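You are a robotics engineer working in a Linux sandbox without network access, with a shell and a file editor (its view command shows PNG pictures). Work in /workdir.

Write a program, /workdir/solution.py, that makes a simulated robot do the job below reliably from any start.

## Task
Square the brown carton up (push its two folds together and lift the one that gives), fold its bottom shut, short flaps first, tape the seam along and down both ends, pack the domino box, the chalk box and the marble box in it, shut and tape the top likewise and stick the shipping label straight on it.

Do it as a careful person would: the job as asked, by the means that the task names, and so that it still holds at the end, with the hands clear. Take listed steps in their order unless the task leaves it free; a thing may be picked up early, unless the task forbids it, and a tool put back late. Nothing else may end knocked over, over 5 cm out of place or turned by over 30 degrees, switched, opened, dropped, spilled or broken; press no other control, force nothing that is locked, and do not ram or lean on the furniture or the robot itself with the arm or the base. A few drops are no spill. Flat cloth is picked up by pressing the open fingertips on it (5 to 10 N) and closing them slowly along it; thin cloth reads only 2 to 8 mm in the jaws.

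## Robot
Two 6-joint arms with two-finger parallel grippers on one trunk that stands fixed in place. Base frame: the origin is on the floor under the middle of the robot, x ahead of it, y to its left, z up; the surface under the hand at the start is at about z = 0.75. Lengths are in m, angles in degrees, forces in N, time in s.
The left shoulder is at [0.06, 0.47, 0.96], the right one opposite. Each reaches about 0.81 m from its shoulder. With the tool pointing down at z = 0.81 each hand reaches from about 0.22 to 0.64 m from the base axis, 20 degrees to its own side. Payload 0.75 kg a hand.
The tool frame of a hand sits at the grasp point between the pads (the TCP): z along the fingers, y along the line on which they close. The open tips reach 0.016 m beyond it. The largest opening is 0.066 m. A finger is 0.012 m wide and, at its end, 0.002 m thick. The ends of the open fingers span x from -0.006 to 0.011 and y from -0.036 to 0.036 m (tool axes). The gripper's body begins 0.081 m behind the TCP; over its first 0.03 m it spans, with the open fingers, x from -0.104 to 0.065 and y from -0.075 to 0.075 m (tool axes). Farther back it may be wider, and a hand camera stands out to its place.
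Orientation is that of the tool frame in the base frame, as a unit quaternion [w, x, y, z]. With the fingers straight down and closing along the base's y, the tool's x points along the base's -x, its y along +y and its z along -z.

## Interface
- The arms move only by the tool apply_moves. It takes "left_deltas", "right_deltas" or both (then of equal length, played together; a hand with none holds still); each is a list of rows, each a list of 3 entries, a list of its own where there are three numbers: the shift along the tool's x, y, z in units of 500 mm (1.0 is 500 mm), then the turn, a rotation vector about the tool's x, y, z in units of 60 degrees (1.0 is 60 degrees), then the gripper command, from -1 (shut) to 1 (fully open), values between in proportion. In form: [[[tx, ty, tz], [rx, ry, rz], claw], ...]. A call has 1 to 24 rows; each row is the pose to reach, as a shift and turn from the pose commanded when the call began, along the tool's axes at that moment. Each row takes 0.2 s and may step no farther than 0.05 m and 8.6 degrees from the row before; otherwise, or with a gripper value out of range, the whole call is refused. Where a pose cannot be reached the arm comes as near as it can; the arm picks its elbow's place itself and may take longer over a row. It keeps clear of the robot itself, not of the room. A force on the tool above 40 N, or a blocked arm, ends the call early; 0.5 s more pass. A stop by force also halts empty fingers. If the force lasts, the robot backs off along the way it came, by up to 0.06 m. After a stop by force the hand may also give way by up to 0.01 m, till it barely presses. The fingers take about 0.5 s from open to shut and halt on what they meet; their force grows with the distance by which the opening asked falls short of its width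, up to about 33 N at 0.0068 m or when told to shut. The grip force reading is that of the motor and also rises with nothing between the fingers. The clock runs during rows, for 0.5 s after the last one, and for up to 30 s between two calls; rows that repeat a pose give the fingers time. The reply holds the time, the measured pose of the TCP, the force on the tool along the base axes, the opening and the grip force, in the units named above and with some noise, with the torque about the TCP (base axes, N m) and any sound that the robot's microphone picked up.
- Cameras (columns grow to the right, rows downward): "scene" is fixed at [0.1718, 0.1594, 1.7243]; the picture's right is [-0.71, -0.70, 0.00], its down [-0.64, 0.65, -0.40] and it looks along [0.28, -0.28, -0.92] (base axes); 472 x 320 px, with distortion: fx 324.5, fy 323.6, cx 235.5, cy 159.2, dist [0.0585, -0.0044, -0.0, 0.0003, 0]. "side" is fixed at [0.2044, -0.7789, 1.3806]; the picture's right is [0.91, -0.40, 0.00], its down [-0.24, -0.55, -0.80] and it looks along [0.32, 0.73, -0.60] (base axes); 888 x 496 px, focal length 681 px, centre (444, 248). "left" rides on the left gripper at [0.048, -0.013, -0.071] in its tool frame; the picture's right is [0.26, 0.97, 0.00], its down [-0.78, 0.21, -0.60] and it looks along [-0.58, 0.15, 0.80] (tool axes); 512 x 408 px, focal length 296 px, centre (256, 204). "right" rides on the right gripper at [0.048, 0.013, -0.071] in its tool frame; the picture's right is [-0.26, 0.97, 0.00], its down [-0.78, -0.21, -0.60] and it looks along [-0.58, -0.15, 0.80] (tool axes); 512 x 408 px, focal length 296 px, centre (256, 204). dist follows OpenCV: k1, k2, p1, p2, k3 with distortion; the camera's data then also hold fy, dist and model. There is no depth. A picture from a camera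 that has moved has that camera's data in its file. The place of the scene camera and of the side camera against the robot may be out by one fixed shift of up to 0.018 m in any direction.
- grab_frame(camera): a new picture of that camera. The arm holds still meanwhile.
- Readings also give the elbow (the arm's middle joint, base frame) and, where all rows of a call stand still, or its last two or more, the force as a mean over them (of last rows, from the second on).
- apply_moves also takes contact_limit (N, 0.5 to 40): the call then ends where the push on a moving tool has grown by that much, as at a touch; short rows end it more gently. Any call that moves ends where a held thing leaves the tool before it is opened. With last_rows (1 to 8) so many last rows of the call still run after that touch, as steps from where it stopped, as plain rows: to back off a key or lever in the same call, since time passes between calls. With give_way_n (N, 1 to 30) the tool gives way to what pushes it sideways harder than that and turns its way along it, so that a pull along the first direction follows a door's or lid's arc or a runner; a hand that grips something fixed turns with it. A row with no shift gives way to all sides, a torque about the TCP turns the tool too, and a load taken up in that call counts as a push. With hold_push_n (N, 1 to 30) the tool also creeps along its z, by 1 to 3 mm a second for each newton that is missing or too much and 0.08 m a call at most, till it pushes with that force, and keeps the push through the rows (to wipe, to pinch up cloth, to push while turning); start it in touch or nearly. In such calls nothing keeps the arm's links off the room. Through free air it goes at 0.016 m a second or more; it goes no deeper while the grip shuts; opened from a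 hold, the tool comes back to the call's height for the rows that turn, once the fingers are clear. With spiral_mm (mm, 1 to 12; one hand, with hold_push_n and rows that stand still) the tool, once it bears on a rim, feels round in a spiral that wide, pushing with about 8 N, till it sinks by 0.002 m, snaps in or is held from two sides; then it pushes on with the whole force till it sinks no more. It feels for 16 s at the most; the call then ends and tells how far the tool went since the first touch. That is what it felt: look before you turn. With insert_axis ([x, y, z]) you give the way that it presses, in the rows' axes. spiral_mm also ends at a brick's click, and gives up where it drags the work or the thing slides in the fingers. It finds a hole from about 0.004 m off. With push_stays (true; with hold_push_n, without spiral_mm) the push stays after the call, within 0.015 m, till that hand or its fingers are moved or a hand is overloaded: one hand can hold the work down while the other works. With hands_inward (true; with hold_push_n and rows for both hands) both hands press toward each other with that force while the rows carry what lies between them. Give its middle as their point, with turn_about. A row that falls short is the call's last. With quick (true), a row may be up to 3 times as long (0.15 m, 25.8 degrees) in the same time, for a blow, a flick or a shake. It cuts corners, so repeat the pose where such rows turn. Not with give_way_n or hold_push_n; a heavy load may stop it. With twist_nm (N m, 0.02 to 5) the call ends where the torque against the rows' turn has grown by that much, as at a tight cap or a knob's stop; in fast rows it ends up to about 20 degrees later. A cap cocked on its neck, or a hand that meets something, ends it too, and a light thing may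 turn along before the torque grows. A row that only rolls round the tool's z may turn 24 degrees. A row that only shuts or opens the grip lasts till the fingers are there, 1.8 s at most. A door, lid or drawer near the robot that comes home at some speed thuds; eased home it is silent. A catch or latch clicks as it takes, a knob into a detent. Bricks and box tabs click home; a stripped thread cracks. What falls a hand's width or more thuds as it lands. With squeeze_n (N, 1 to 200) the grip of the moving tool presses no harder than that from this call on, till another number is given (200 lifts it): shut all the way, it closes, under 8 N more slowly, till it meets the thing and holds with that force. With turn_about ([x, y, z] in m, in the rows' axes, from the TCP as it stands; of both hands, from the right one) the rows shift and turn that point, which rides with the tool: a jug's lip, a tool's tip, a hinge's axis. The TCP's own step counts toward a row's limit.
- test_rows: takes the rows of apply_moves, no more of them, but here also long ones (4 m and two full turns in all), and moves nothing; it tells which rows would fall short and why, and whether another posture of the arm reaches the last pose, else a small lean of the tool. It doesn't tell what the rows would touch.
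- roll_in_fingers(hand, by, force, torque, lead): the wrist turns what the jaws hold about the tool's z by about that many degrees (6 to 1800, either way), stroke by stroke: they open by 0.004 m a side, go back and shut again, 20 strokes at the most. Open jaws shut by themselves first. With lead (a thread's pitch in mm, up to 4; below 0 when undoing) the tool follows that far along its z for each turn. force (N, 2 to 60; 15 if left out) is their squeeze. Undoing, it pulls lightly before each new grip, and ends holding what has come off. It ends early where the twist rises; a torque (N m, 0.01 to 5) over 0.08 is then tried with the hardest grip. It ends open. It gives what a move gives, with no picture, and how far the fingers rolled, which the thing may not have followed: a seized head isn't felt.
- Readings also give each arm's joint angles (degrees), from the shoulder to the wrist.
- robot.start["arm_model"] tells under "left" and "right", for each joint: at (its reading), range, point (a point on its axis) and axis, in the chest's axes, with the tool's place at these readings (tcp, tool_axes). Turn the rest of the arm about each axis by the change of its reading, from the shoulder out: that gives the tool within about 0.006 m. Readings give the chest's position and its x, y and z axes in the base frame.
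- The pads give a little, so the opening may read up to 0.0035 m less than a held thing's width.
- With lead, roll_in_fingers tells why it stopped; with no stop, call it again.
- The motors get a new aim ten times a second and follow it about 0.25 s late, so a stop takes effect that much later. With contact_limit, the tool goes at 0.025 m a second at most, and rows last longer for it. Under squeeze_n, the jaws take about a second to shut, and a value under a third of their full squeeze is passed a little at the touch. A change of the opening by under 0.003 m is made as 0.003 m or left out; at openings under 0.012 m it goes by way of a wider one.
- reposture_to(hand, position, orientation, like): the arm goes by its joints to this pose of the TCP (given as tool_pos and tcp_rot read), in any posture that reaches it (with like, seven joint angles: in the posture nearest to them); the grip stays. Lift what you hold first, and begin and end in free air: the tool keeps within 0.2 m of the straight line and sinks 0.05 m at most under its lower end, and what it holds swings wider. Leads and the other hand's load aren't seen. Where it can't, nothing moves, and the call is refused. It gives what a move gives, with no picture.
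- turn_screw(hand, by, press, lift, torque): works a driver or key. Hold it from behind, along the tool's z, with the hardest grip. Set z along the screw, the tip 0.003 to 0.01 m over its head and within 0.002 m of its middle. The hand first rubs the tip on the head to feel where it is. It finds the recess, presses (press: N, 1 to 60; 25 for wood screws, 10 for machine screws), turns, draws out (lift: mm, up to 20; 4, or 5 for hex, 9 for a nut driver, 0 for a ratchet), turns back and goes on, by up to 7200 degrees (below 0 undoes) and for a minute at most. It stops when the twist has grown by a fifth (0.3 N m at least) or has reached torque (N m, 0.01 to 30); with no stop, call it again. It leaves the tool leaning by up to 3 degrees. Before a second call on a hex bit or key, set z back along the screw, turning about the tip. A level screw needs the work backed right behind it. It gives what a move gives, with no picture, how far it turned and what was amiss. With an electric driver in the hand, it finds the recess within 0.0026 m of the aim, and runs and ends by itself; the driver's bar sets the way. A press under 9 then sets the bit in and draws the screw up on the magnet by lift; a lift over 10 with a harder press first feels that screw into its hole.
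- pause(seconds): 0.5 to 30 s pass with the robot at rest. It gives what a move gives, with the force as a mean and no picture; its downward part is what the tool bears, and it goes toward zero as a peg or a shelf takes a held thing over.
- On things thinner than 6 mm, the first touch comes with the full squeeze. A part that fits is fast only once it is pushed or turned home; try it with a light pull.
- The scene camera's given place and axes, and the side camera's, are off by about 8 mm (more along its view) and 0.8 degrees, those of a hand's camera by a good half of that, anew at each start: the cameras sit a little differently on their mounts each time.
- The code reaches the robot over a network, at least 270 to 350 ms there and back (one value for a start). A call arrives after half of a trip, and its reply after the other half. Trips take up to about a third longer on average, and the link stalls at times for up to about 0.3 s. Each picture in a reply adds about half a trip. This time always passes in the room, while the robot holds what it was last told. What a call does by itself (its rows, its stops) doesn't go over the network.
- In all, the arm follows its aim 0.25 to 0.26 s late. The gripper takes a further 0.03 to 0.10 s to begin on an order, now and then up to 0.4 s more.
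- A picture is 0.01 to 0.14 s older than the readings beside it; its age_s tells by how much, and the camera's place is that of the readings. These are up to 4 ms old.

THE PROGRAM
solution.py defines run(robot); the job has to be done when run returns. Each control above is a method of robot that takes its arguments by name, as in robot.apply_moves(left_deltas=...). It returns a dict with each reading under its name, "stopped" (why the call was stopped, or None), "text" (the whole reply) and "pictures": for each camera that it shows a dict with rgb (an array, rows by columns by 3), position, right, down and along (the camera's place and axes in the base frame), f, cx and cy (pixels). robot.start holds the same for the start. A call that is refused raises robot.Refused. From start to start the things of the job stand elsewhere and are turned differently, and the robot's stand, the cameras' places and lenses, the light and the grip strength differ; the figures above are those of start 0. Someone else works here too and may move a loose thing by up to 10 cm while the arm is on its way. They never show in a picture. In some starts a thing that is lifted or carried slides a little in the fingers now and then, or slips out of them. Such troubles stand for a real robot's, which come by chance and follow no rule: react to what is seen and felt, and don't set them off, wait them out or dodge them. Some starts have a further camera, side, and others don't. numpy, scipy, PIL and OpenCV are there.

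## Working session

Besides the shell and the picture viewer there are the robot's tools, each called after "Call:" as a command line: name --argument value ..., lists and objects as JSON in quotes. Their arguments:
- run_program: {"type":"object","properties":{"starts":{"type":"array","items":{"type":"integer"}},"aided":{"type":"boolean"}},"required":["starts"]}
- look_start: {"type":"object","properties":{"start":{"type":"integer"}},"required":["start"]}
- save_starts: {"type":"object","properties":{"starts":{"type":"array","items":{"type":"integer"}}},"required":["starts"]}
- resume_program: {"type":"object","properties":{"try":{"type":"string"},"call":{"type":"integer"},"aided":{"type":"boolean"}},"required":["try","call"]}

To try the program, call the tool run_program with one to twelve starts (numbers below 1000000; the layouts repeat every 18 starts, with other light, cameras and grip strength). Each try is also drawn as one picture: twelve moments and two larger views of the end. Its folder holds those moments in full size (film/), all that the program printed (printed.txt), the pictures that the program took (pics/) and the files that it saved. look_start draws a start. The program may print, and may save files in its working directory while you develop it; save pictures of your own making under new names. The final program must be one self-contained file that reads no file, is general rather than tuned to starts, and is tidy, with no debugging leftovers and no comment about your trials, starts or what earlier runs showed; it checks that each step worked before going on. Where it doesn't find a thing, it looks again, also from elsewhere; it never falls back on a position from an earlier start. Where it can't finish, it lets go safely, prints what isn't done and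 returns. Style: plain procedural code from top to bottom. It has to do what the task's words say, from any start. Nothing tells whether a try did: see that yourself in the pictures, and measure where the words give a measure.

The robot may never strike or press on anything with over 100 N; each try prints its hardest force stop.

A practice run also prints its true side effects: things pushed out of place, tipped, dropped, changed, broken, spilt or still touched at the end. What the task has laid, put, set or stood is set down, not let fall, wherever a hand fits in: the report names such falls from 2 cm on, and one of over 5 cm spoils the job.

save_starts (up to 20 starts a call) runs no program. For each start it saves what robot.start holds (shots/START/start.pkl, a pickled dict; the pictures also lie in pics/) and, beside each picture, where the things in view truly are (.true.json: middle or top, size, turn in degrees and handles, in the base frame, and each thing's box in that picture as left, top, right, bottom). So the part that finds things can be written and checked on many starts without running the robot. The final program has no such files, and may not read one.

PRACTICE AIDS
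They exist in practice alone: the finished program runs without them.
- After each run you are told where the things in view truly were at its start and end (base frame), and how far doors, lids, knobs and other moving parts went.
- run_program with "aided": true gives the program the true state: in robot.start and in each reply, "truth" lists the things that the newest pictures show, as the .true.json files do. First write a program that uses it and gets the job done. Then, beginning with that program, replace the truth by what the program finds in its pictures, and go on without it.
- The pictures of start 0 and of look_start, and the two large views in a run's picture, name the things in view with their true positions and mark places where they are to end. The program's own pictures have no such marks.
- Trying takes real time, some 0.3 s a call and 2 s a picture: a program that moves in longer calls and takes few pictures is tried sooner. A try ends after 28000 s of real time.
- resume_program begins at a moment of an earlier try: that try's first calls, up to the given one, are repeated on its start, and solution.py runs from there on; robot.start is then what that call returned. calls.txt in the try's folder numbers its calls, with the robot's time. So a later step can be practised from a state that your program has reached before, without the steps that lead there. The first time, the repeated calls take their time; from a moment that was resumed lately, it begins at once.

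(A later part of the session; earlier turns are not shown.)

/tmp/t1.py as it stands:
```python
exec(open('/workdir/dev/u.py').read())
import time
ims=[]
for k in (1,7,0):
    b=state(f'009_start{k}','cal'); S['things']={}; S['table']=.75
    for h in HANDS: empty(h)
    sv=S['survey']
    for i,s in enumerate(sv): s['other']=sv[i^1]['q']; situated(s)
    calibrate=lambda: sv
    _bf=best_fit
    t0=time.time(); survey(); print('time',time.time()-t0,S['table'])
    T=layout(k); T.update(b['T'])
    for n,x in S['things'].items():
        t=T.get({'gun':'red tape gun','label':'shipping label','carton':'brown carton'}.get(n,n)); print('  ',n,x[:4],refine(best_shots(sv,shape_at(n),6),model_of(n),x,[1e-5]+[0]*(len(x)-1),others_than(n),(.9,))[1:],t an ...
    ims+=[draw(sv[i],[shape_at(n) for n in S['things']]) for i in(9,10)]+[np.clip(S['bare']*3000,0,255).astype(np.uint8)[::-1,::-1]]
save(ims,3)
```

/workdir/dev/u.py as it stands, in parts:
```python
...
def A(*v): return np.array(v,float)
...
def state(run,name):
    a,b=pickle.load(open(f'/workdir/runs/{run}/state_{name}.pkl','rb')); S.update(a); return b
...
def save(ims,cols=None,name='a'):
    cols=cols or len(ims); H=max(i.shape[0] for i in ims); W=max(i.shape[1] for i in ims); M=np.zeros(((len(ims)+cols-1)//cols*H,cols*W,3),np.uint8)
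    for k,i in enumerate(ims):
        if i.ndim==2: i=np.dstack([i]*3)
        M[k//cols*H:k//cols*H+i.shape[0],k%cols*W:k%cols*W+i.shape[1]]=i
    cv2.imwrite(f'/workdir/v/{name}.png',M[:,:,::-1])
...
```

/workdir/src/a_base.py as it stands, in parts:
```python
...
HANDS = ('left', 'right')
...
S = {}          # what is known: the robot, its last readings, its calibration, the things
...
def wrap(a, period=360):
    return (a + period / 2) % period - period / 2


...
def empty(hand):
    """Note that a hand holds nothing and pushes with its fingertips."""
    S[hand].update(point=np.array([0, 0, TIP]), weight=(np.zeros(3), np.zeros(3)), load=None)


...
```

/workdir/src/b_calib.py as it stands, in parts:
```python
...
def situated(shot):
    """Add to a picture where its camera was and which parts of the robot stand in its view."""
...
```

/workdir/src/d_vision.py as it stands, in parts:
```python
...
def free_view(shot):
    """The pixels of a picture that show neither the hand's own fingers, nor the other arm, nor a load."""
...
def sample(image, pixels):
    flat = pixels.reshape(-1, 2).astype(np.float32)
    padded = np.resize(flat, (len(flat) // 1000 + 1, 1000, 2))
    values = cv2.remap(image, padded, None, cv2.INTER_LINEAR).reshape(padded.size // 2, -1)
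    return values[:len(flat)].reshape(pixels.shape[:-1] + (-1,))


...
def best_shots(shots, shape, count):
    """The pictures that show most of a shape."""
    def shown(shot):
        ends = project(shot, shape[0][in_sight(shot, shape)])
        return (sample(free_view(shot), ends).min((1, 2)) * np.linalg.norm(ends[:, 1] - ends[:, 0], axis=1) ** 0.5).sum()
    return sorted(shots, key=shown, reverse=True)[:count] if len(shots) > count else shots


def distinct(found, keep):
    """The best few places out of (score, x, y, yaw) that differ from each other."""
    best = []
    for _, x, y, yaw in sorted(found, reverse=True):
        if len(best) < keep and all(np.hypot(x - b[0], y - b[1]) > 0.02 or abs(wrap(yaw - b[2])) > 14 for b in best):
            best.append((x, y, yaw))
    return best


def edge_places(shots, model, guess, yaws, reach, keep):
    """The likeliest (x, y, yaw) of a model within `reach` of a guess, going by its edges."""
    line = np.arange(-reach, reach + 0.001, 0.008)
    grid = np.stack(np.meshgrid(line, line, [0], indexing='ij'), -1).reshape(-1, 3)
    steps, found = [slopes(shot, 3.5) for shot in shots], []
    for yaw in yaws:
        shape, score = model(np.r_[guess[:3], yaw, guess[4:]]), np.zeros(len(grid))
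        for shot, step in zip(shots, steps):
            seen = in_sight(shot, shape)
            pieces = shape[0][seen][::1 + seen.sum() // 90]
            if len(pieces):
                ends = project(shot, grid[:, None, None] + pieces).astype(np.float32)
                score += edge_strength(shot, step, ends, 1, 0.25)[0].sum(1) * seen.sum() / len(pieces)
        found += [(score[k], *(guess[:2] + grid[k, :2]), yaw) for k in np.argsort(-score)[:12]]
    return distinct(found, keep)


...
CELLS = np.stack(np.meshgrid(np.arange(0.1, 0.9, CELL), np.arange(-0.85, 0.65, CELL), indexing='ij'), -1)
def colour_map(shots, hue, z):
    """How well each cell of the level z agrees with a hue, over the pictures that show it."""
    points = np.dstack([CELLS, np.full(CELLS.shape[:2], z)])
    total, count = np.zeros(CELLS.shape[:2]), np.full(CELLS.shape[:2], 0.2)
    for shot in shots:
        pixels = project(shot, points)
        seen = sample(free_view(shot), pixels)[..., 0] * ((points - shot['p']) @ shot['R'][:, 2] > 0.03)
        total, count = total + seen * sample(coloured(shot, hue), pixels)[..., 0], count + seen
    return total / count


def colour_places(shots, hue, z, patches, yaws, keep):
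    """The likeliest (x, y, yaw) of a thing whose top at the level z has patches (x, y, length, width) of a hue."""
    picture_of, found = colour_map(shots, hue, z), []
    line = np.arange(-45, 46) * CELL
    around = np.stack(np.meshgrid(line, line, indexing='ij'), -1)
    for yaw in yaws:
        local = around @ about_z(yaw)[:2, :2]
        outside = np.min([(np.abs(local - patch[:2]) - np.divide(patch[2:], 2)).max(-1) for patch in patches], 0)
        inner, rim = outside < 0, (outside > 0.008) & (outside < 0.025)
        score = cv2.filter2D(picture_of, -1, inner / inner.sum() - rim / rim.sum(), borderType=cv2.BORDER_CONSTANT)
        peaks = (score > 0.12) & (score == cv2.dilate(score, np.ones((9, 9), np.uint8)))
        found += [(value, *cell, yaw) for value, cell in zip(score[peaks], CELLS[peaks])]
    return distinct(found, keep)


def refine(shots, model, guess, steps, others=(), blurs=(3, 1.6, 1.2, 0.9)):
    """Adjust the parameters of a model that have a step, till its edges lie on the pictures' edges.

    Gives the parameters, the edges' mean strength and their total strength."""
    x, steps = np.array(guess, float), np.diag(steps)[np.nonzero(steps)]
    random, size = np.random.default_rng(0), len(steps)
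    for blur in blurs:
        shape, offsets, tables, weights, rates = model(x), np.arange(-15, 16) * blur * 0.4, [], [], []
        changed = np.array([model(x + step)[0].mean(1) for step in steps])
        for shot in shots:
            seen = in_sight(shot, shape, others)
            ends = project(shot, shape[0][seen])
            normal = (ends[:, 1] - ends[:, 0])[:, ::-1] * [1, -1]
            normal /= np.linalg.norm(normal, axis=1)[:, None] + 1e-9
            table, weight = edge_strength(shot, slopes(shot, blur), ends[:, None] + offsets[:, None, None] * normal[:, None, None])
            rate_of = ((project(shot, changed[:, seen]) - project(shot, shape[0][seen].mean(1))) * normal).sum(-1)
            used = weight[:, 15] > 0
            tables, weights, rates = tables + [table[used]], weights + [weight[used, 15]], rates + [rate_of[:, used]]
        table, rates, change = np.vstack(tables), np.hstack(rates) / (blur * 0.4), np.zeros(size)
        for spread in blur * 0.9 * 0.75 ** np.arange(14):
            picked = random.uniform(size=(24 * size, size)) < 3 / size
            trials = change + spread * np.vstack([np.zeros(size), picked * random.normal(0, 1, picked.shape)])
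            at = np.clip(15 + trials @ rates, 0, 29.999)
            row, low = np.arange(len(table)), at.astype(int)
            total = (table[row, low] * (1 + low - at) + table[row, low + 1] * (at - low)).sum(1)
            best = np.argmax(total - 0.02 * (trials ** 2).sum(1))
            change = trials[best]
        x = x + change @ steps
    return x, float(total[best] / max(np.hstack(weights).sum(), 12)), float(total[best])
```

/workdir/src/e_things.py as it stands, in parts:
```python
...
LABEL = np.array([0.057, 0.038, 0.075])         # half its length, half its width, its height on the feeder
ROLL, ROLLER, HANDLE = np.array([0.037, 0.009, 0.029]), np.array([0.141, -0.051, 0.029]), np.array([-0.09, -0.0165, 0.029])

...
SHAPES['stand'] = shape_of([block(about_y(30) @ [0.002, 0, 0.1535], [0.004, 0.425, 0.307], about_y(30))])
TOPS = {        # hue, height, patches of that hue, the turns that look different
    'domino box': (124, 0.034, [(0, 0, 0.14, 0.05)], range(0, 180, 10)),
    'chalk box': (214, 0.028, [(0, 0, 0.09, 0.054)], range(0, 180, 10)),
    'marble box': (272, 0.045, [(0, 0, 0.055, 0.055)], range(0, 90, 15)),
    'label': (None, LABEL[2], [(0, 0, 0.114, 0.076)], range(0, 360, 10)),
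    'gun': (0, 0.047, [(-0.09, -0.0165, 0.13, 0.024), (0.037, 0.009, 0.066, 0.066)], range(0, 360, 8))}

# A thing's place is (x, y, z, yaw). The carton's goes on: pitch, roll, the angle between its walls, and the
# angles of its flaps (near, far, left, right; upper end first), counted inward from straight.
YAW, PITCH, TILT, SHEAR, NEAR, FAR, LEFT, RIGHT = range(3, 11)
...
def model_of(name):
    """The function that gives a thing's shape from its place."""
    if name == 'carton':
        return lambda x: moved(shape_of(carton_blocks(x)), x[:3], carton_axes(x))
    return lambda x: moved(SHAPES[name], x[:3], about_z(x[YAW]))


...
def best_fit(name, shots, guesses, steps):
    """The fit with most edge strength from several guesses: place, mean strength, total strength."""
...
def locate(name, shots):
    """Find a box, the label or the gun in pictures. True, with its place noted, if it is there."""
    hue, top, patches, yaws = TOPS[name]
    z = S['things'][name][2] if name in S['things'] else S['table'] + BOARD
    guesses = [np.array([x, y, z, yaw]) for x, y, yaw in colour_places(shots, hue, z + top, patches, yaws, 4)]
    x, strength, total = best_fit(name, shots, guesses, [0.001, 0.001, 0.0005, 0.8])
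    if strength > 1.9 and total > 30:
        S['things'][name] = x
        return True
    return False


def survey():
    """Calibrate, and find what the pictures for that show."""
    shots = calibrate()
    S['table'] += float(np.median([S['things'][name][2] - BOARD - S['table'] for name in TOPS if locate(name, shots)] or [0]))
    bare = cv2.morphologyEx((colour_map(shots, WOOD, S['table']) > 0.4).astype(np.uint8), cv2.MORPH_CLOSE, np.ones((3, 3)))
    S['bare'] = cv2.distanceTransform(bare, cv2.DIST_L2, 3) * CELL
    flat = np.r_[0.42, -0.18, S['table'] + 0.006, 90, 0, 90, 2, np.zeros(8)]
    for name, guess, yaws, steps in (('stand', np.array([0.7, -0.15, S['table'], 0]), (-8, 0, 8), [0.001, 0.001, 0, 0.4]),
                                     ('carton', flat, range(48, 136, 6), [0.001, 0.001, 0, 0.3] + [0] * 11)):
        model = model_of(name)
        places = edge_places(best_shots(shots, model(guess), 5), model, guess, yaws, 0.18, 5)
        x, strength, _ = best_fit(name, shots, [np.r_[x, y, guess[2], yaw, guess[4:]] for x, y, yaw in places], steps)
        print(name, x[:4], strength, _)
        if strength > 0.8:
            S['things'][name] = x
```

View /workdir/v/a.png

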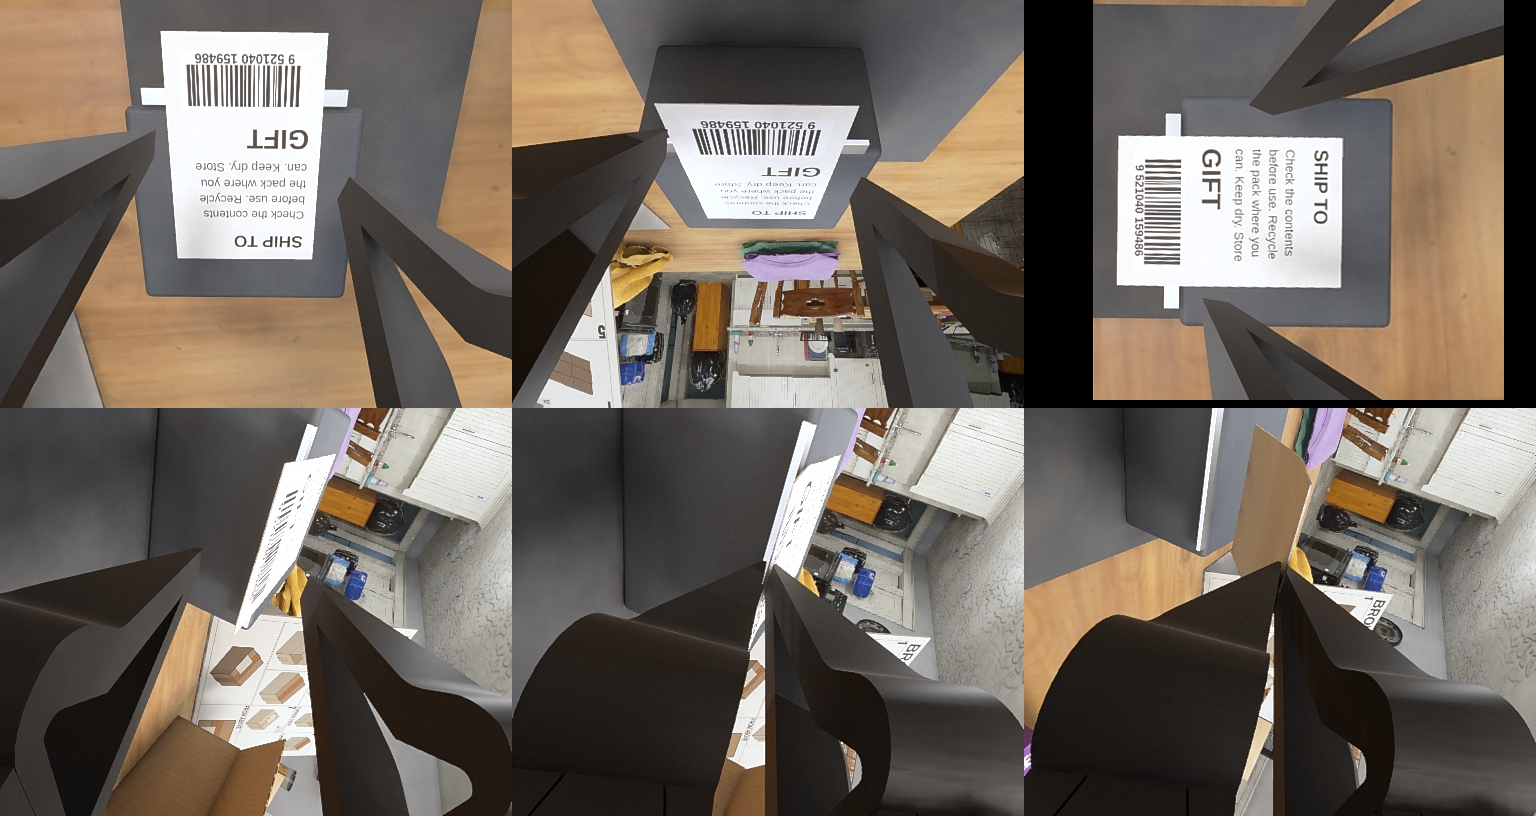

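```bash
cd /workdir && python - <<'E'
p='/workdir/src/d_vision.py'; s=open(p).read()
s=s.replace("reshape(pixels.shape[:-1] + (-1,))","reshape(pixels.shape[:-1] + values.shape[1:])")
open(p,'w').write(s)
E
rm v/a.png; time python /tmp/t1.py
```

```text
stand [ 0.5869 -0.164   0.7487  0.0474] 2.3756433334243616 469.0625931002284
carton [ 0.3633 -0.0871  0.7547 90.01  ] 1.2950416711063626 1638.8730119706856
time 12.170762062072754 0.7486563636811716
   domino box [ 0.2759  0.243   0.7547 81.2754] (2.624504777158118, 429.2095542732037) ([0.273, 0.247, 0.773], -98.0)
   chalk box [ 0.3625  0.2092  0.7546 88.4763] (2.760608810383938, 416.7556261509859) ([0.361, 0.214, 0.77], -91.0)
   label [  0.4891   0.2221   0.7549 354.642 ] (2.51717994410316, 488.4448762802075) ([0.487, 0.228, 0.831], -95.0)
   gun [ 0.3533 -0.3875  0.754  -0.4254] (2.1853661131296027, 697.3556068366399) ([0.358, -0.389, 0.785], 10.0)
   stand [ 0.5869 -0.164   0.7487  0.0474] (2.3756433334243616, 469.0625931002284) None
   carton [ 0.3633 -0.0871  0.7547 90.01  ] (1.2986771619545683, 1637.9506764594162) ([0.362, -0.008, 0.752], -90.0)
stand [ 0.6916 -0.1501  0.7517  0.8762] 2.3694828896403797 511.35694125004716
carton [ 0.4738 -0.149   0.7577 90.2242] 1.180941647196092 1253.163252851968
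time 10.70923399925232 0.7517330671586405
   domino box [ 0.3493  0.1558  0.7576 86.9647] (2.6456570584750176, 509.29793409400503) ([0.349, 0.155, 0.773], -93.0)
   chalk box [ 0.4394  0.1311  0.7577 94.2137] (2.766984926237669, 440.68438580706584) ([0.439, 0.13, 0.77], -86.0)
   marble box [0.4443 0.2411 0.7575 8.3033] (2.625538426792213, 356.4596759538466) ([0.444, 0.24, 0.778], -82.0)
   label [0.5633 0.1569 0.7591 0.2843] (2.4157150720742093, 315.38476952737284) ([0.564, 0.155, 0.831], -90.0)
   gun [ 0.4668 -0.4736  0.759   9.7988] (2.5949457370314426, 628.4008268433761) ([0.463, -0.476, 0.785], 10.0)
   stand [ 0.6916 -0.1501  0.7517  0.8762] (2.371195873044291, 514.0403736333265) None
   carton [ 0.4738 -0.149   0.7577 90.2242] (1.181343028960595, 1259.275378126918) ([0.47, -0.075, 0.752], -90.0)
stand [ 0.6496 -0.2753  0.7507  1.0717] 2.358999051603891 619.5523075373565
carton [ 0.3978 -0.1815  0.7567 59.1541] 1.3304254777028934 1425.3944483888104
time 10.03786039352417 0.7506739694560056
   domino box [ 0.3219  0.1473  0.7573 82.4326] (2.5977938812174344, 489.73725110763087) ([0.322, 0.154, 0.773], -97.0)
   chalk box [ 0.4104  0.1148  0.7561 89.3459] (2.7392186612474094, 452.24972455274036) ([0.41, 0.123, 0.77], -90.0)
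   label [  0.536    0.1297   0.7577 355.2542] (2.5234492936374493, 355.79521492198796) ([0.537, 0.139, 0.831], -94.0)
   gun [  0.4038  -0.5356   0.754  369.3799] (2.59340051420054, 393.67486111964774) ([0.413, -0.526, 0.785], 10.0)
   stand [ 0.6496 -0.2753  0.7507  1.0717] (2.358999051603891, 619.5523075373565) None
   carton [ 0.3978 -0.1815  0.7567 59.1541] (1.3304254777028934, 1425.3944483888104) ([0.44, -0.107, 0.752], -120.0)
real	0m34.786s
user	0m33.455s
sys	0m2.629s
```

View /workdir/v/a.png

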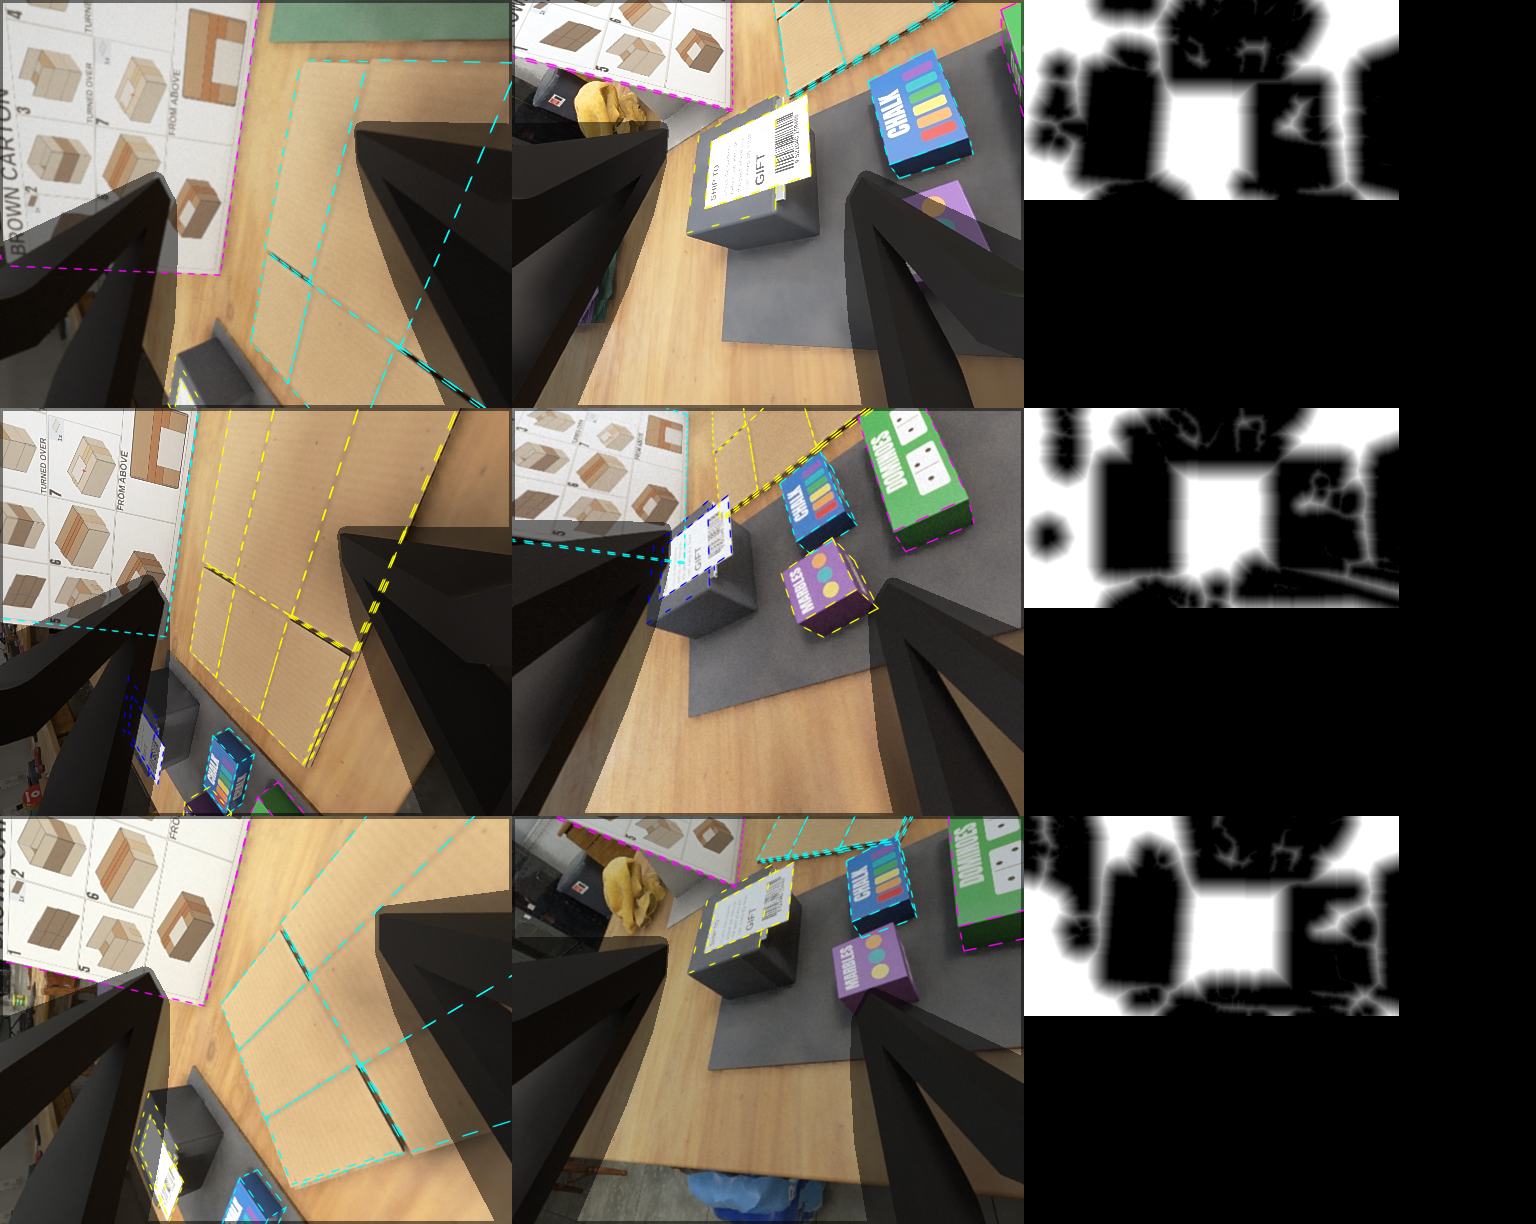

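```bash
cd /workdir && python - <<'E'
p='/workdir/src/e_things.py'; s=open(p).read()
s=s.replace("ROLL, ROLLER, HANDLE = np.array([0.037, 0.009, 0.029]), np.array([0.141, -0.051, 0.029]), np.array([-0.09, -0.0165, 0.029])",
"ROLL, ROLLER, HANDLE = np.array([[0, 0, 0.029], [0.104, -0.06, 0.029], [-0.127, -0.0255, 0.029]])      # on the lying gun")
s=s.replace("[(-0.09, -0.0165, 0.13, 0.024), (0.037, 0.009, 0.066, 0.066)]","[(*HANDLE[:2], 0.13, 0.024), (0, 0, 0.066, 0.066)]")
s=s.replace("line = np.arange(-45, 46)","line = np.arange(-55, 56)")
open(p,'w').write(s)
p='/workdir/src/d_vision.py'; s=open(p).read()
s=s.replace("line = np.arange(-45, 46)","line = np.arange(-55, 56)")
open(p,'w').write(s)
E
cat > /tmp/t2.py <<'E'
exec(open('/workdir/dev/u.py').read())
ims=[]
for k in (1,0):
    b=state(f'009_start{k}','cal'); S['things']={}; S['table']=.75
    for h in HANDS: empty(h)
    sv=S['survey']
    for i,s in enumerate(sv): s['other']=sv[i^1]['q']; situated(s)
    for name in('marble box','gun'):
        hue, top, patches, yaws = TOPS[name]
        ims.append((colour_map(sv,hue,.756+top)*255).astype(np.uint8)[::-1,::-1])
        for x,y,yaw in colour_places(sv,hue,.756+top,patches,yaws,6):
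            g=A(x,y,.756,yaw); m=model_of(name); print(name,g,refine(best_shots(sv,m(g),6),m,g,[.001,.001,.0005,.8],(),(3,1.6)))
save(ims,2)
E
python /tmp/t2.py
```

```text
marble box [0.872 0.274 0.756 0.   ] (array([ 0.8716,  0.2777,  0.7557, -2.1799]), 1.2767122351348017, 49.640533246558256)
marble box [0.828 0.274 0.756 0.   ] (array([ 0.829 ,  0.279 ,  0.756 , -3.5187]), 1.1341295830285514, 54.97978792563781)
marble box [0.828 0.182 0.756 0.   ] (array([ 0.8302,  0.1768,  0.7573, -1.3947]), 1.3128523691761758, 49.77834899667852)
marble box [ 0.868  0.274  0.756 15.   ] (array([ 0.8684,  0.2852,  0.7562, 11.7485]), 1.539927915396088, 56.06240773854156)
marble box [ 0.868  0.274  0.756 75.   ] (array([ 0.8697,  0.2794,  0.7558, 71.4914]), 1.427639621320247, 58.785136229942275)
marble box [ 0.828  0.27   0.756 15.   ] (array([ 0.8285,  0.2778,  0.7535, 16.5192]), 1.3396630941058347, 60.19594247055479)
gun [ 0.392 -0.382  0.756  0.   ] (array([ 0.3907, -0.3788,  0.7536,  0.3522]), 2.3527602039491704, 749.9459761697915)
gun [  0.392  -0.386   0.756 344.   ] (array([  0.3904,  -0.3788,   0.7538, 358.9291]), 2.2719652942931523, 728.6212857539481)
gun [  0.392  -0.382   0.756 176.   ] (array([  0.3905,  -0.3789,   0.7531, 173.5521]), 1.8532878758765117, 664.3955034947003)
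gun [  0.392  -0.382   0.756 288.   ] (array([  0.3901,  -0.3787,   0.7537, 290.294 ]), 2.0003349171329843, 606.0516693945463)
gun [ 0.392 -0.382  0.756 80.   ] (array([ 0.3903, -0.3788,  0.7534, 71.1675]), 2.0766297506125406, 594.8578016807496)
gun [  0.392  -0.382   0.756 256.   ] (array([  0.3903,  -0.3787,   0.7536, 258.5167]), 1.7289231048370697, 574.5370780383714)
marble box [0.868 0.182 0.756 0.   ] (array([ 0.8671,  0.1834,  0.7553, -0.261 ]), 1.2823182396912858, 24.56214207249169)
marble box [ 0.868  0.182  0.756 75.   ] (array([ 0.8692,  0.1842,  0.7548, 77.4897]), 1.1237816935576688, 27.858078897646187)
marble box [ 0.868  0.178  0.756 15.   ] (array([ 0.8695,  0.1829,  0.753 , 11.8731]), 1.349364181765373, 30.62598568683159)
marble box [0.872 0.094 0.756 0.   ] (array([ 0.8836,  0.0783,  0.7591, -2.9056]), 1.3528707526868484, 71.25888103871932)
marble box [ 0.868  0.182  0.756 60.   ] (array([ 0.8673,  0.1705,  0.7543, 58.9269]), 1.175054612859554, 31.217868959221562)
marble box [ 0.864  0.178  0.756 30.   ] (array([ 0.8648,  0.1722,  0.7559, 30.1627]), 1.2201826582949564, 29.847461722676606)
gun [  0.44   -0.526   0.756 352.   ] (array([  0.4395,  -0.5211,   0.7531, 366.3455]), 2.589214609676869, 409.5603889727531)
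gun [  0.444  -0.526   0.756 336.   ] (array([  0.4387,  -0.5205,   0.7544, 353.8827]), 2.3170471205176972, 355.7069328538747)
gun [  0.304  -0.514   0.756 160.   ] (array([  0.3021,  -0.5172,   0.755 , 161.826 ]), 1.4872230572200318, 213.545211788446)
gun [  0.44   -0.53    0.756 320.   ] (array([  0.4397,  -0.5212,   0.7535, 324.5417]), 1.8876958672161004, 326.690972847504)
gun [  0.44   -0.526   0.756 176.   ] (array([  0.4392,  -0.5208,   0.7538, 181.452 ]), 1.5812203067029023, 380.13130047744716)
gun [ 0.44  -0.526  0.756 80.   ] (array([ 0.4395, -0.5212,  0.753 , 70.3436]), 2.2797156193093224, 312.478261486752)
```

View /workdir/v/a.png

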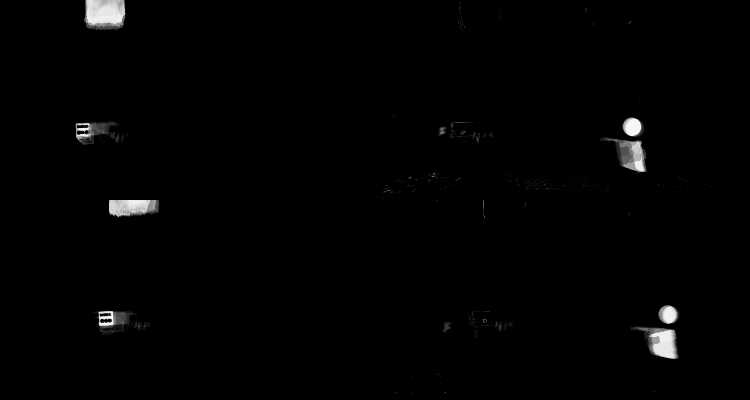

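```bash
cd /workdir && python - <<'E'
p='/workdir/src/d_vision.py'; s=open(p).read()
s=s.replace("np.full(CELLS.shape[:2], 0.2)","np.full(CELLS.shape[:2], 0.15)")
s=s.replace('''        seen = sample(free_view(shot), pixels)[..., 0] * ((points - shot['p']) @ shot['R'][:, 2] > 0.03)
''','''        sight = points - shot['p']
        seen = sample(free_view(shot), pixels)[..., 0] * (sight @ shot['R'][:, 2] > 0.03)
        seen = seen * sight[..., 2] ** 2 / (sight ** 2).sum(-1) ** 2
''')
s=s.replace("over the pictures that show it.","mostly by the pictures that show it steeply and near.")
s=s.replace("(outside > 0.008) & (outside < 0.025)","(outside > 0.014) & (outside < 0.034)").replace("inner / inner.sum() - rim / rim.sum()","inner / inner.sum() - 2.5 * rim / rim.sum()")
open(p,'w').write(s)
E
python /tmp/t2.py | cut -c1-140 | awk 'NR%6<=3 && NR%6>0'; python /tmp/t1.py | grep -v '^stand\|^carton'
```

```text
marble box [0.364 0.318 0.756 0.   ] (array([0.3783, 0.318 , 0.7546, 3.0773]), 2.5875081473825845, 226.9049679398173)
marble box [ 0.376  0.318  0.756 15.   ] (array([0.3783, 0.3179, 0.755 , 3.4521]), 2.575041281694796, 212.29086289179733)
marble box [ 0.368  0.318  0.756 30.   ] (array([0.377 , 0.3174, 0.756 , 9.8417]), 2.3489587321153635, 202.41558892748048)
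gun [ 0.392 -0.374  0.756  8.   ] (array([ 0.3906, -0.3785,  0.7535,  9.6644]), 2.662325885317073, 830.5566145645023)
gun [  0.396  -0.378   0.756 184.   ] (array([  0.3904,  -0.3791,   0.7532, 178.7455]), 1.792752164394016, 648.822075410456)
gun [  0.396  -0.378   0.756 272.   ] (array([  0.3902,  -0.3787,   0.7538, 265.5268]), 1.8232123260895436, 576.0974318888498)
marble box [0.424 0.226 0.756 0.   ] (array([0.4241, 0.2241, 0.7559, 2.7601]), 2.663506918262861, 356.35842357034807)
marble box [ 0.424  0.222  0.756 15.   ] (array([0.4241, 0.2242, 0.7566, 3.1909]), 2.6735791036757734, 343.9802733981294)
marble box [ 0.42   0.222  0.756 75.   ] (array([ 0.4241,  0.2241,  0.7571, 92.5925]), 2.551763325103344, 318.1570451019631)
gun [  0.444  -0.522   0.756 184.   ] (array([  0.4394,  -0.5211,   0.7532, 182.2754]), 1.5821697262596848, 379.8766738348684)
gun [  0.444  -0.522   0.756 272.   ] (array([  0.4397,  -0.5215,   0.753 , 267.2655]), 1.4570391151692696, 346.5571200646169)
gun [ 0.444 -0.522  0.756 96.   ] (array([  0.4389,  -0.5209,   0.7532, 109.5271]), 1.9719138779940564, 303.2252734948545)
time 10.945176839828491 0.7486961806105258
   domino box [ 0.2759  0.243   0.7547 81.2754] (2.624504777158118, 429.2095542732037) ([0.273, 0.247, 0.773], -98.0)
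   chalk box [ 0.3625  0.2092  0.7546 88.4763] (2.760608810383938, 416.7556261509859) ([0.361, 0.214, 0.77], -91.0)
   marble box [ 0.3783  0.3179  0.7548 92.72  ] (2.5423521331931673, 208.69415380209588) ([0.375, 0.323, 0.778], -87.0)
   label [  0.4891   0.2221   0.7549 354.642 ] (2.51717994410316, 488.4448762802075) ([0.487, 0.228, 0.831], -95.0)
   gun [ 0.3905 -0.3787  0.7538  9.6609] (2.617141277399118, 807.9065437484044) ([0.358, -0.389, 0.785], 10.0)
   stand [ 0.5868 -0.1639  0.7487 -0.0053] (2.3750426135569054, 468.9667258368272) None
   carton [ 0.3611 -0.0881  0.7547 88.9837] (1.2219639939714766, 1530.7060643514587) ([0.362, -0.008, 0.752], -90.0)
time 10.541105270385742 0.7517583258255617
   domino box [ 0.3493  0.1558  0.7576 86.9647] (2.6456570584750176, 509.29793409400503) ([0.349, 0.155, 0.773], -93.0)
   chalk box [ 0.4393  0.1311  0.7578 94.3215] (2.766731379912324, 440.6532741890966) ([0.439, 0.13, 0.77], -86.0)
   marble box [0.4441 0.2411 0.7574 8.3416] (2.625596142586654, 356.4537614401188) ([0.444, 0.24, 0.778], -82.0)
   label [0.5634 0.157  0.7591 0.2009] (2.417221487469169, 315.53461211405454) ([0.564, 0.155, 0.831], -90.0)
   gun [ 0.5019 -0.4581  0.7592  9.6439] (2.589857054151215, 632.5270015033464) ([0.463, -0.476, 0.785], 10.0)
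   stand [ 0.6916 -0.1502  0.7518  0.8729] (2.3707903367880583, 513.9561689684729) None
   carton [ 0.4738 -0.149   0.7578 90.2202] (1.1827694792655778, 1260.811210601803) ([0.47, -0.075, 0.752], -90.0)
time 10.05419111251831 0.7500549875677609
   domino box [ 0.322   0.1475  0.7571 82.3146] (2.598508212259135, 489.85402523371636) ([0.322, 0.154, 0.773], -97.0)
   chalk box [ 0.4104  0.1148  0.7561 89.3459] (2.7551645059370116, 449.37208199655413) ([0.41, 0.123, 0.77], -90.0)
   marble box [0.4241 0.2241 0.7559 2.7601] (2.583345808621175, 345.63343296953826) ([0.423, 0.232, 0.778], -86.0)
   label [  0.5362   0.1297   0.7578 355.3326] (2.518765309674033, 352.5671972926824) ([0.537, 0.139, 0.831], -94.0)
   gun [  0.4391  -0.521    0.7536 369.4775] (2.593903480698541, 401.8363477809862) ([0.413, -0.526, 0.785], 10.0)
   stand [ 0.6499 -0.276   0.7501  1.2299] (2.361599791307502, 620.0185767662315) None
   carton [ 0.3979 -0.1817  0.7561 59.2985] (1.3001670555469151, 1393.8553415130586) ([0.44, -0.107, 0.752], -120.0)
```

```bash
cd /workdir && python - <<'E'
p='/workdir/src/d_vision.py'; s=open(p).read()
a=s.index("        table, rates, change = np.vstack"); b=s.index("    return x, float(total[best]")
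s=s[:a]+'''        table, rates, kept = np.vstack(tables), np.hstack(rates) / (blur * 0.4), np.zeros((1, size))
        for spread in (blur + 1.5) * 0.82 ** np.arange(20):
            moves = (random.uniform(size=(160, size)) < 3 / size) * random.normal(0, spread, (160, size))
            trials = np.vstack([kept, kept[random.integers(len(kept), size=160)] + moves])
            at = np.clip(15 + trials @ rates, 0, 29.999)
            row, low = np.arange(len(table)), at.astype(int)
            total = (table[row, low] * (1 + low - at) + table[row, low + 1] * (at - low)).sum(1)
            order = np.argsort(0.02 * (trials ** 2).sum(1) - total)
            kept = trials[order[:2 + int(4 * spread)]]
        x = x + kept[0] @ steps
    return x, float(total[order[0]] / max(np.hstack(weights).sum(), 12)), float(total[order[0]])
'''
s=s.replace('''def distinct(found, keep):
    """The best few places out of (score, x, y, yaw) that differ from each other."""
    best = []
    for _, x, y, yaw in sorted(found, reverse=True):
        if len(best) < keep and all(np.hypot(x - b[0], y - b[1]) > 0.02 or abs(wrap(yaw - b[2])) > 14 for b in best):''','''def distinct(found, keep, angle):
    """The best few places out of (score, x, y, yaw) that differ from each other."""
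    best = []
    for _, x, y, yaw in sorted(found, reverse=True):
        if len(best) < keep and all(np.hypot(x - b[0], y - b[1]) > 0.025 or abs(wrap(yaw - b[2])) > angle for b in best):''')
s=s.replace('''[:12]]
    return distinct(found, keep)''','''[:12]]
    return [np.r_[x, y, guess[2], yaw, guess[4:]] for x, y, yaw in distinct(found, keep, 14)]''')
s=s.replace("CELLS[peaks])]\n    return distinct(found, keep)","CELLS[peaks])]\n    return distinct(found, keep, 180)")
s=s.replace('"""The likeliest (x, y, yaw) of a model within','"""The likeliest places of a model within')
open(p,'w').write(s)
p='/workdir/src/e_things.py'; s=open(p).read()
s=s.replace('''    guesses = [np.array([x, y, z, yaw]) for x, y, yaw in colour_places(shots, hue, z + top, patches, yaws, 4)]
''','''    model, guesses = model_of(name), []
    for x, y, yaw in colour_places(shots, hue, z + top, patches, yaws[::2], 3):
        guess = np.array([x, y, z, yaw])
        guesses += edge_places(best_shots(shots, model(guess), 4), model, guess, yaws, 0.008, 2)
''')
s=s.replace("[(*HANDLE[:2], 0.13, 0.024), (0, 0, 0.066, 0.066)], range(0, 360, 8))","[(0, 0, 0.068, 0.068)], range(0, 360, 5))").replace("'gun': (0, 0.047,","'gun': (0, 0.052,")
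s=s.replace("best_fit(name, shots, [np.r_[x, y, guess[2], yaw, guess[4:]] for x, y, yaw in places], steps)","best_fit(name, shots, places, steps)")
s=s.replace("range(0, 180, 10)","range(0, 180, 8)").replace("range(0, 90, 15)","range(0, 90, 10)").replace("range(0, 360, 10)","range(0, 360, 8)")
open(p,'w').write(s)
E
python /tmp/t1.py | grep -v '^stand\|^carton'
```

```text
time 9.964397192001343 0.7487192877525347
   domino box [ 0.2759  0.243   0.7547 81.2753] (2.6251314774333165, 429.3212859289549) ([0.273, 0.247, 0.773], -98.0)
   chalk box [ 0.3625  0.2093  0.7547 88.5022] (2.7611213760232896, 416.8522298207769) ([0.361, 0.214, 0.77], -91.0)
   marble box [ 0.3782  0.3179  0.7547 92.7229] (2.5447998773405365, 208.88516756379946) ([0.375, 0.323, 0.778], -87.0)
   label [  0.4891   0.2222   0.755  354.5895] (2.514247528735004, 485.40749668856756) ([0.487, 0.228, 0.831], -95.0)
   gun [ 0.3904 -0.3787  0.7536  9.6415] (2.613669342378602, 804.1810260331036) ([0.358, -0.389, 0.785], 10.0)
   stand [ 0.5868 -0.164   0.7487  0.0705] (2.3749299685711898, 468.91504826073424) None
   carton [ 0.3633 -0.0869  0.7547 89.965 ] (1.2997949824830244, 1643.6640127568448) ([0.362, -0.008, 0.752], -90.0)
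time 10.545988082885742 0.7517638195674832
   domino box [ 0.3493  0.1558  0.7578 87.0211] (2.6445297686203983, 509.12185723620485) ([0.349, 0.155, 0.773], -93.0)
   chalk box [ 0.4393  0.1311  0.7577 94.1879] (2.7673861656548913, 440.7433381904824) ([0.439, 0.13, 0.77], -86.0)
   marble box [ 0.4443  0.2411  0.7575 98.1712] (2.625805733053009, 356.4971597808053) ([0.444, 0.24, 0.778], -82.0)
   label [0.5635 0.157  0.7591 0.1271] (2.4166084496346363, 315.41860967850835) ([0.564, 0.155, 0.831], -90.0)
   gun [  0.5011  -0.4583   0.7598 148.5099] (1.9701558859729646, 548.589980779823) ([0.463, -0.476, 0.785], 10.0)
   stand [ 0.6916 -0.1502  0.7518  0.888 ] (2.371239098691672, 514.0482827737515) None
   carton [ 0.469  -0.1491  0.7578 90.156 ] (1.1946968182646527, 1261.7590108230477) ([0.47, -0.075, 0.752], -90.0)
time 10.71980357170105 0.7508312087793686
   domino box [ 0.322   0.1475  0.7571 82.3047] (2.5982888523460086, 489.8122469313713) ([0.322, 0.154, 0.773], -97.0)
   chalk box [ 0.4103  0.1148  0.7562 89.2832] (2.7546140873426537, 449.3142224185692) ([0.41, 0.123, 0.77], -90.0)
   marble box [0.4242 0.2239 0.7566 2.93  ] (2.5957673197068756, 347.33558688507827) ([0.423, 0.232, 0.778], -86.0)
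   label [  0.5361   0.1294   0.7575 355.1921] (2.5119079917080462, 356.6701124368211) ([0.537, 0.139, 0.831], -94.0)
   stand [ 0.6492 -0.2755  0.7508  1.1311] (2.357118030453232, 621.3507090870038) None
   carton [ 0.398  -0.1812  0.7568 59.2472] (1.3390443648369357, 1435.9904797911317) ([0.44, -0.107, 0.752], -120.0)
```

```bash
cd /workdir && python - <<'E'
p='/workdir/src/d_vision.py'; s=open(p).read()
s=s.replace('''        outside = np.min([(np.abs(local - patch[:2]) - np.divide(patch[2:], 2)).max(-1) for patch in patches], 0)
        inner, rim = outside < 0, (outside > 0.014) & (outside < 0.034)
''','''        outside = np.array([(np.abs(local - patch[:2]) - np.divide(patch[2:], 2)).max(-1) for patch in patches])
        inner, rim = outside.min(0) < 0, (outside.min(0) > 0.014) & (outside[0] < 0.034)
''')
open(p,'w').write(s)
p='/workdir/src/e_things.py'; s=open(p).read()
a=s.index("TOPS = {"); b=s.index("# A thing's place")
s=s[:a]+'''TOPS = {        # hue, height, patches of that hue, the turn after which these look alike, and after which the thing does
    'domino box': (124, 0.034, [(0, 0, 0.14, 0.05)], 180, 180),
    'chalk box': (214, 0.028, [(0, 0, 0.09, 0.054)], 180, 180),
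    'marble box': (272, 0.045, [(0, 0, 0.055, 0.055)], 90, 90),
    'label': (None, LABEL[2], [(0, 0, 0.114, 0.076)], 180, 360),
    'gun': (0, 0.047, [(0, 0, 0.068, 0.068), (*HANDLE[:2], 0.13, 0.024)], 360, 360)}

'''+s[b:]
s=s.replace("hue, top, patches, yaws = TOPS[name]","hue, top, patches, alike, same = TOPS[name]")
s=s.replace("patches, yaws[::2], 3):","patches, range(0, alike, 10), 3):")
s=s.replace('''        guess = np.array([x, y, z, yaw])
        guesses += edge_places(best_shots(shots, model(guess), 4), model, guess, yaws, 0.008, 2)
''','''        for guess in np.array([[x, y, z, yaw + more] for more in range(0, same, alike)]):
            guesses += edge_places(best_shots(shots, model(guess), 4), model, guess, guess[YAW] + np.arange(-24, 25, 4), 0.008, 2)
''')
open(p,'w').write(s)
E
python /tmp/t1.py | grep  'gun\|label\|time'
```

```text
time 13.298897504806519 0.7485822569113763
   label [  0.4891   0.2221   0.7546 354.6186] (2.514300236227859, 487.89110366195325) ([0.487, 0.228, 0.831], -95.0)
   gun [ 0.3903 -0.3788  0.7535  9.6329] (2.613032032526752, 806.596788231812) ([0.358, -0.389, 0.785], 10.0)
time 12.111970901489258 0.7517250490271855
   label [0.5634 0.1569 0.7591 0.1644] (2.416954474178009, 315.4897056833537) ([0.564, 0.155, 0.831], -90.0)
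   gun [ 0.5017 -0.4581  0.7593  9.786 ] (2.597110830336219, 629.1534201035068) ([0.463, -0.476, 0.785], 10.0)
time 12.005540370941162 0.7506851315579443
   label [  0.536    0.1296   0.7576 355.1665] (2.5228308521421297, 355.7249920242541) ([0.537, 0.139, 0.831], -94.0)
   gun [  0.4393  -0.5209   0.7534 369.3693] (2.5926080924912727, 399.07673978001105) ([0.413, -0.526, 0.785], 10.0)
```

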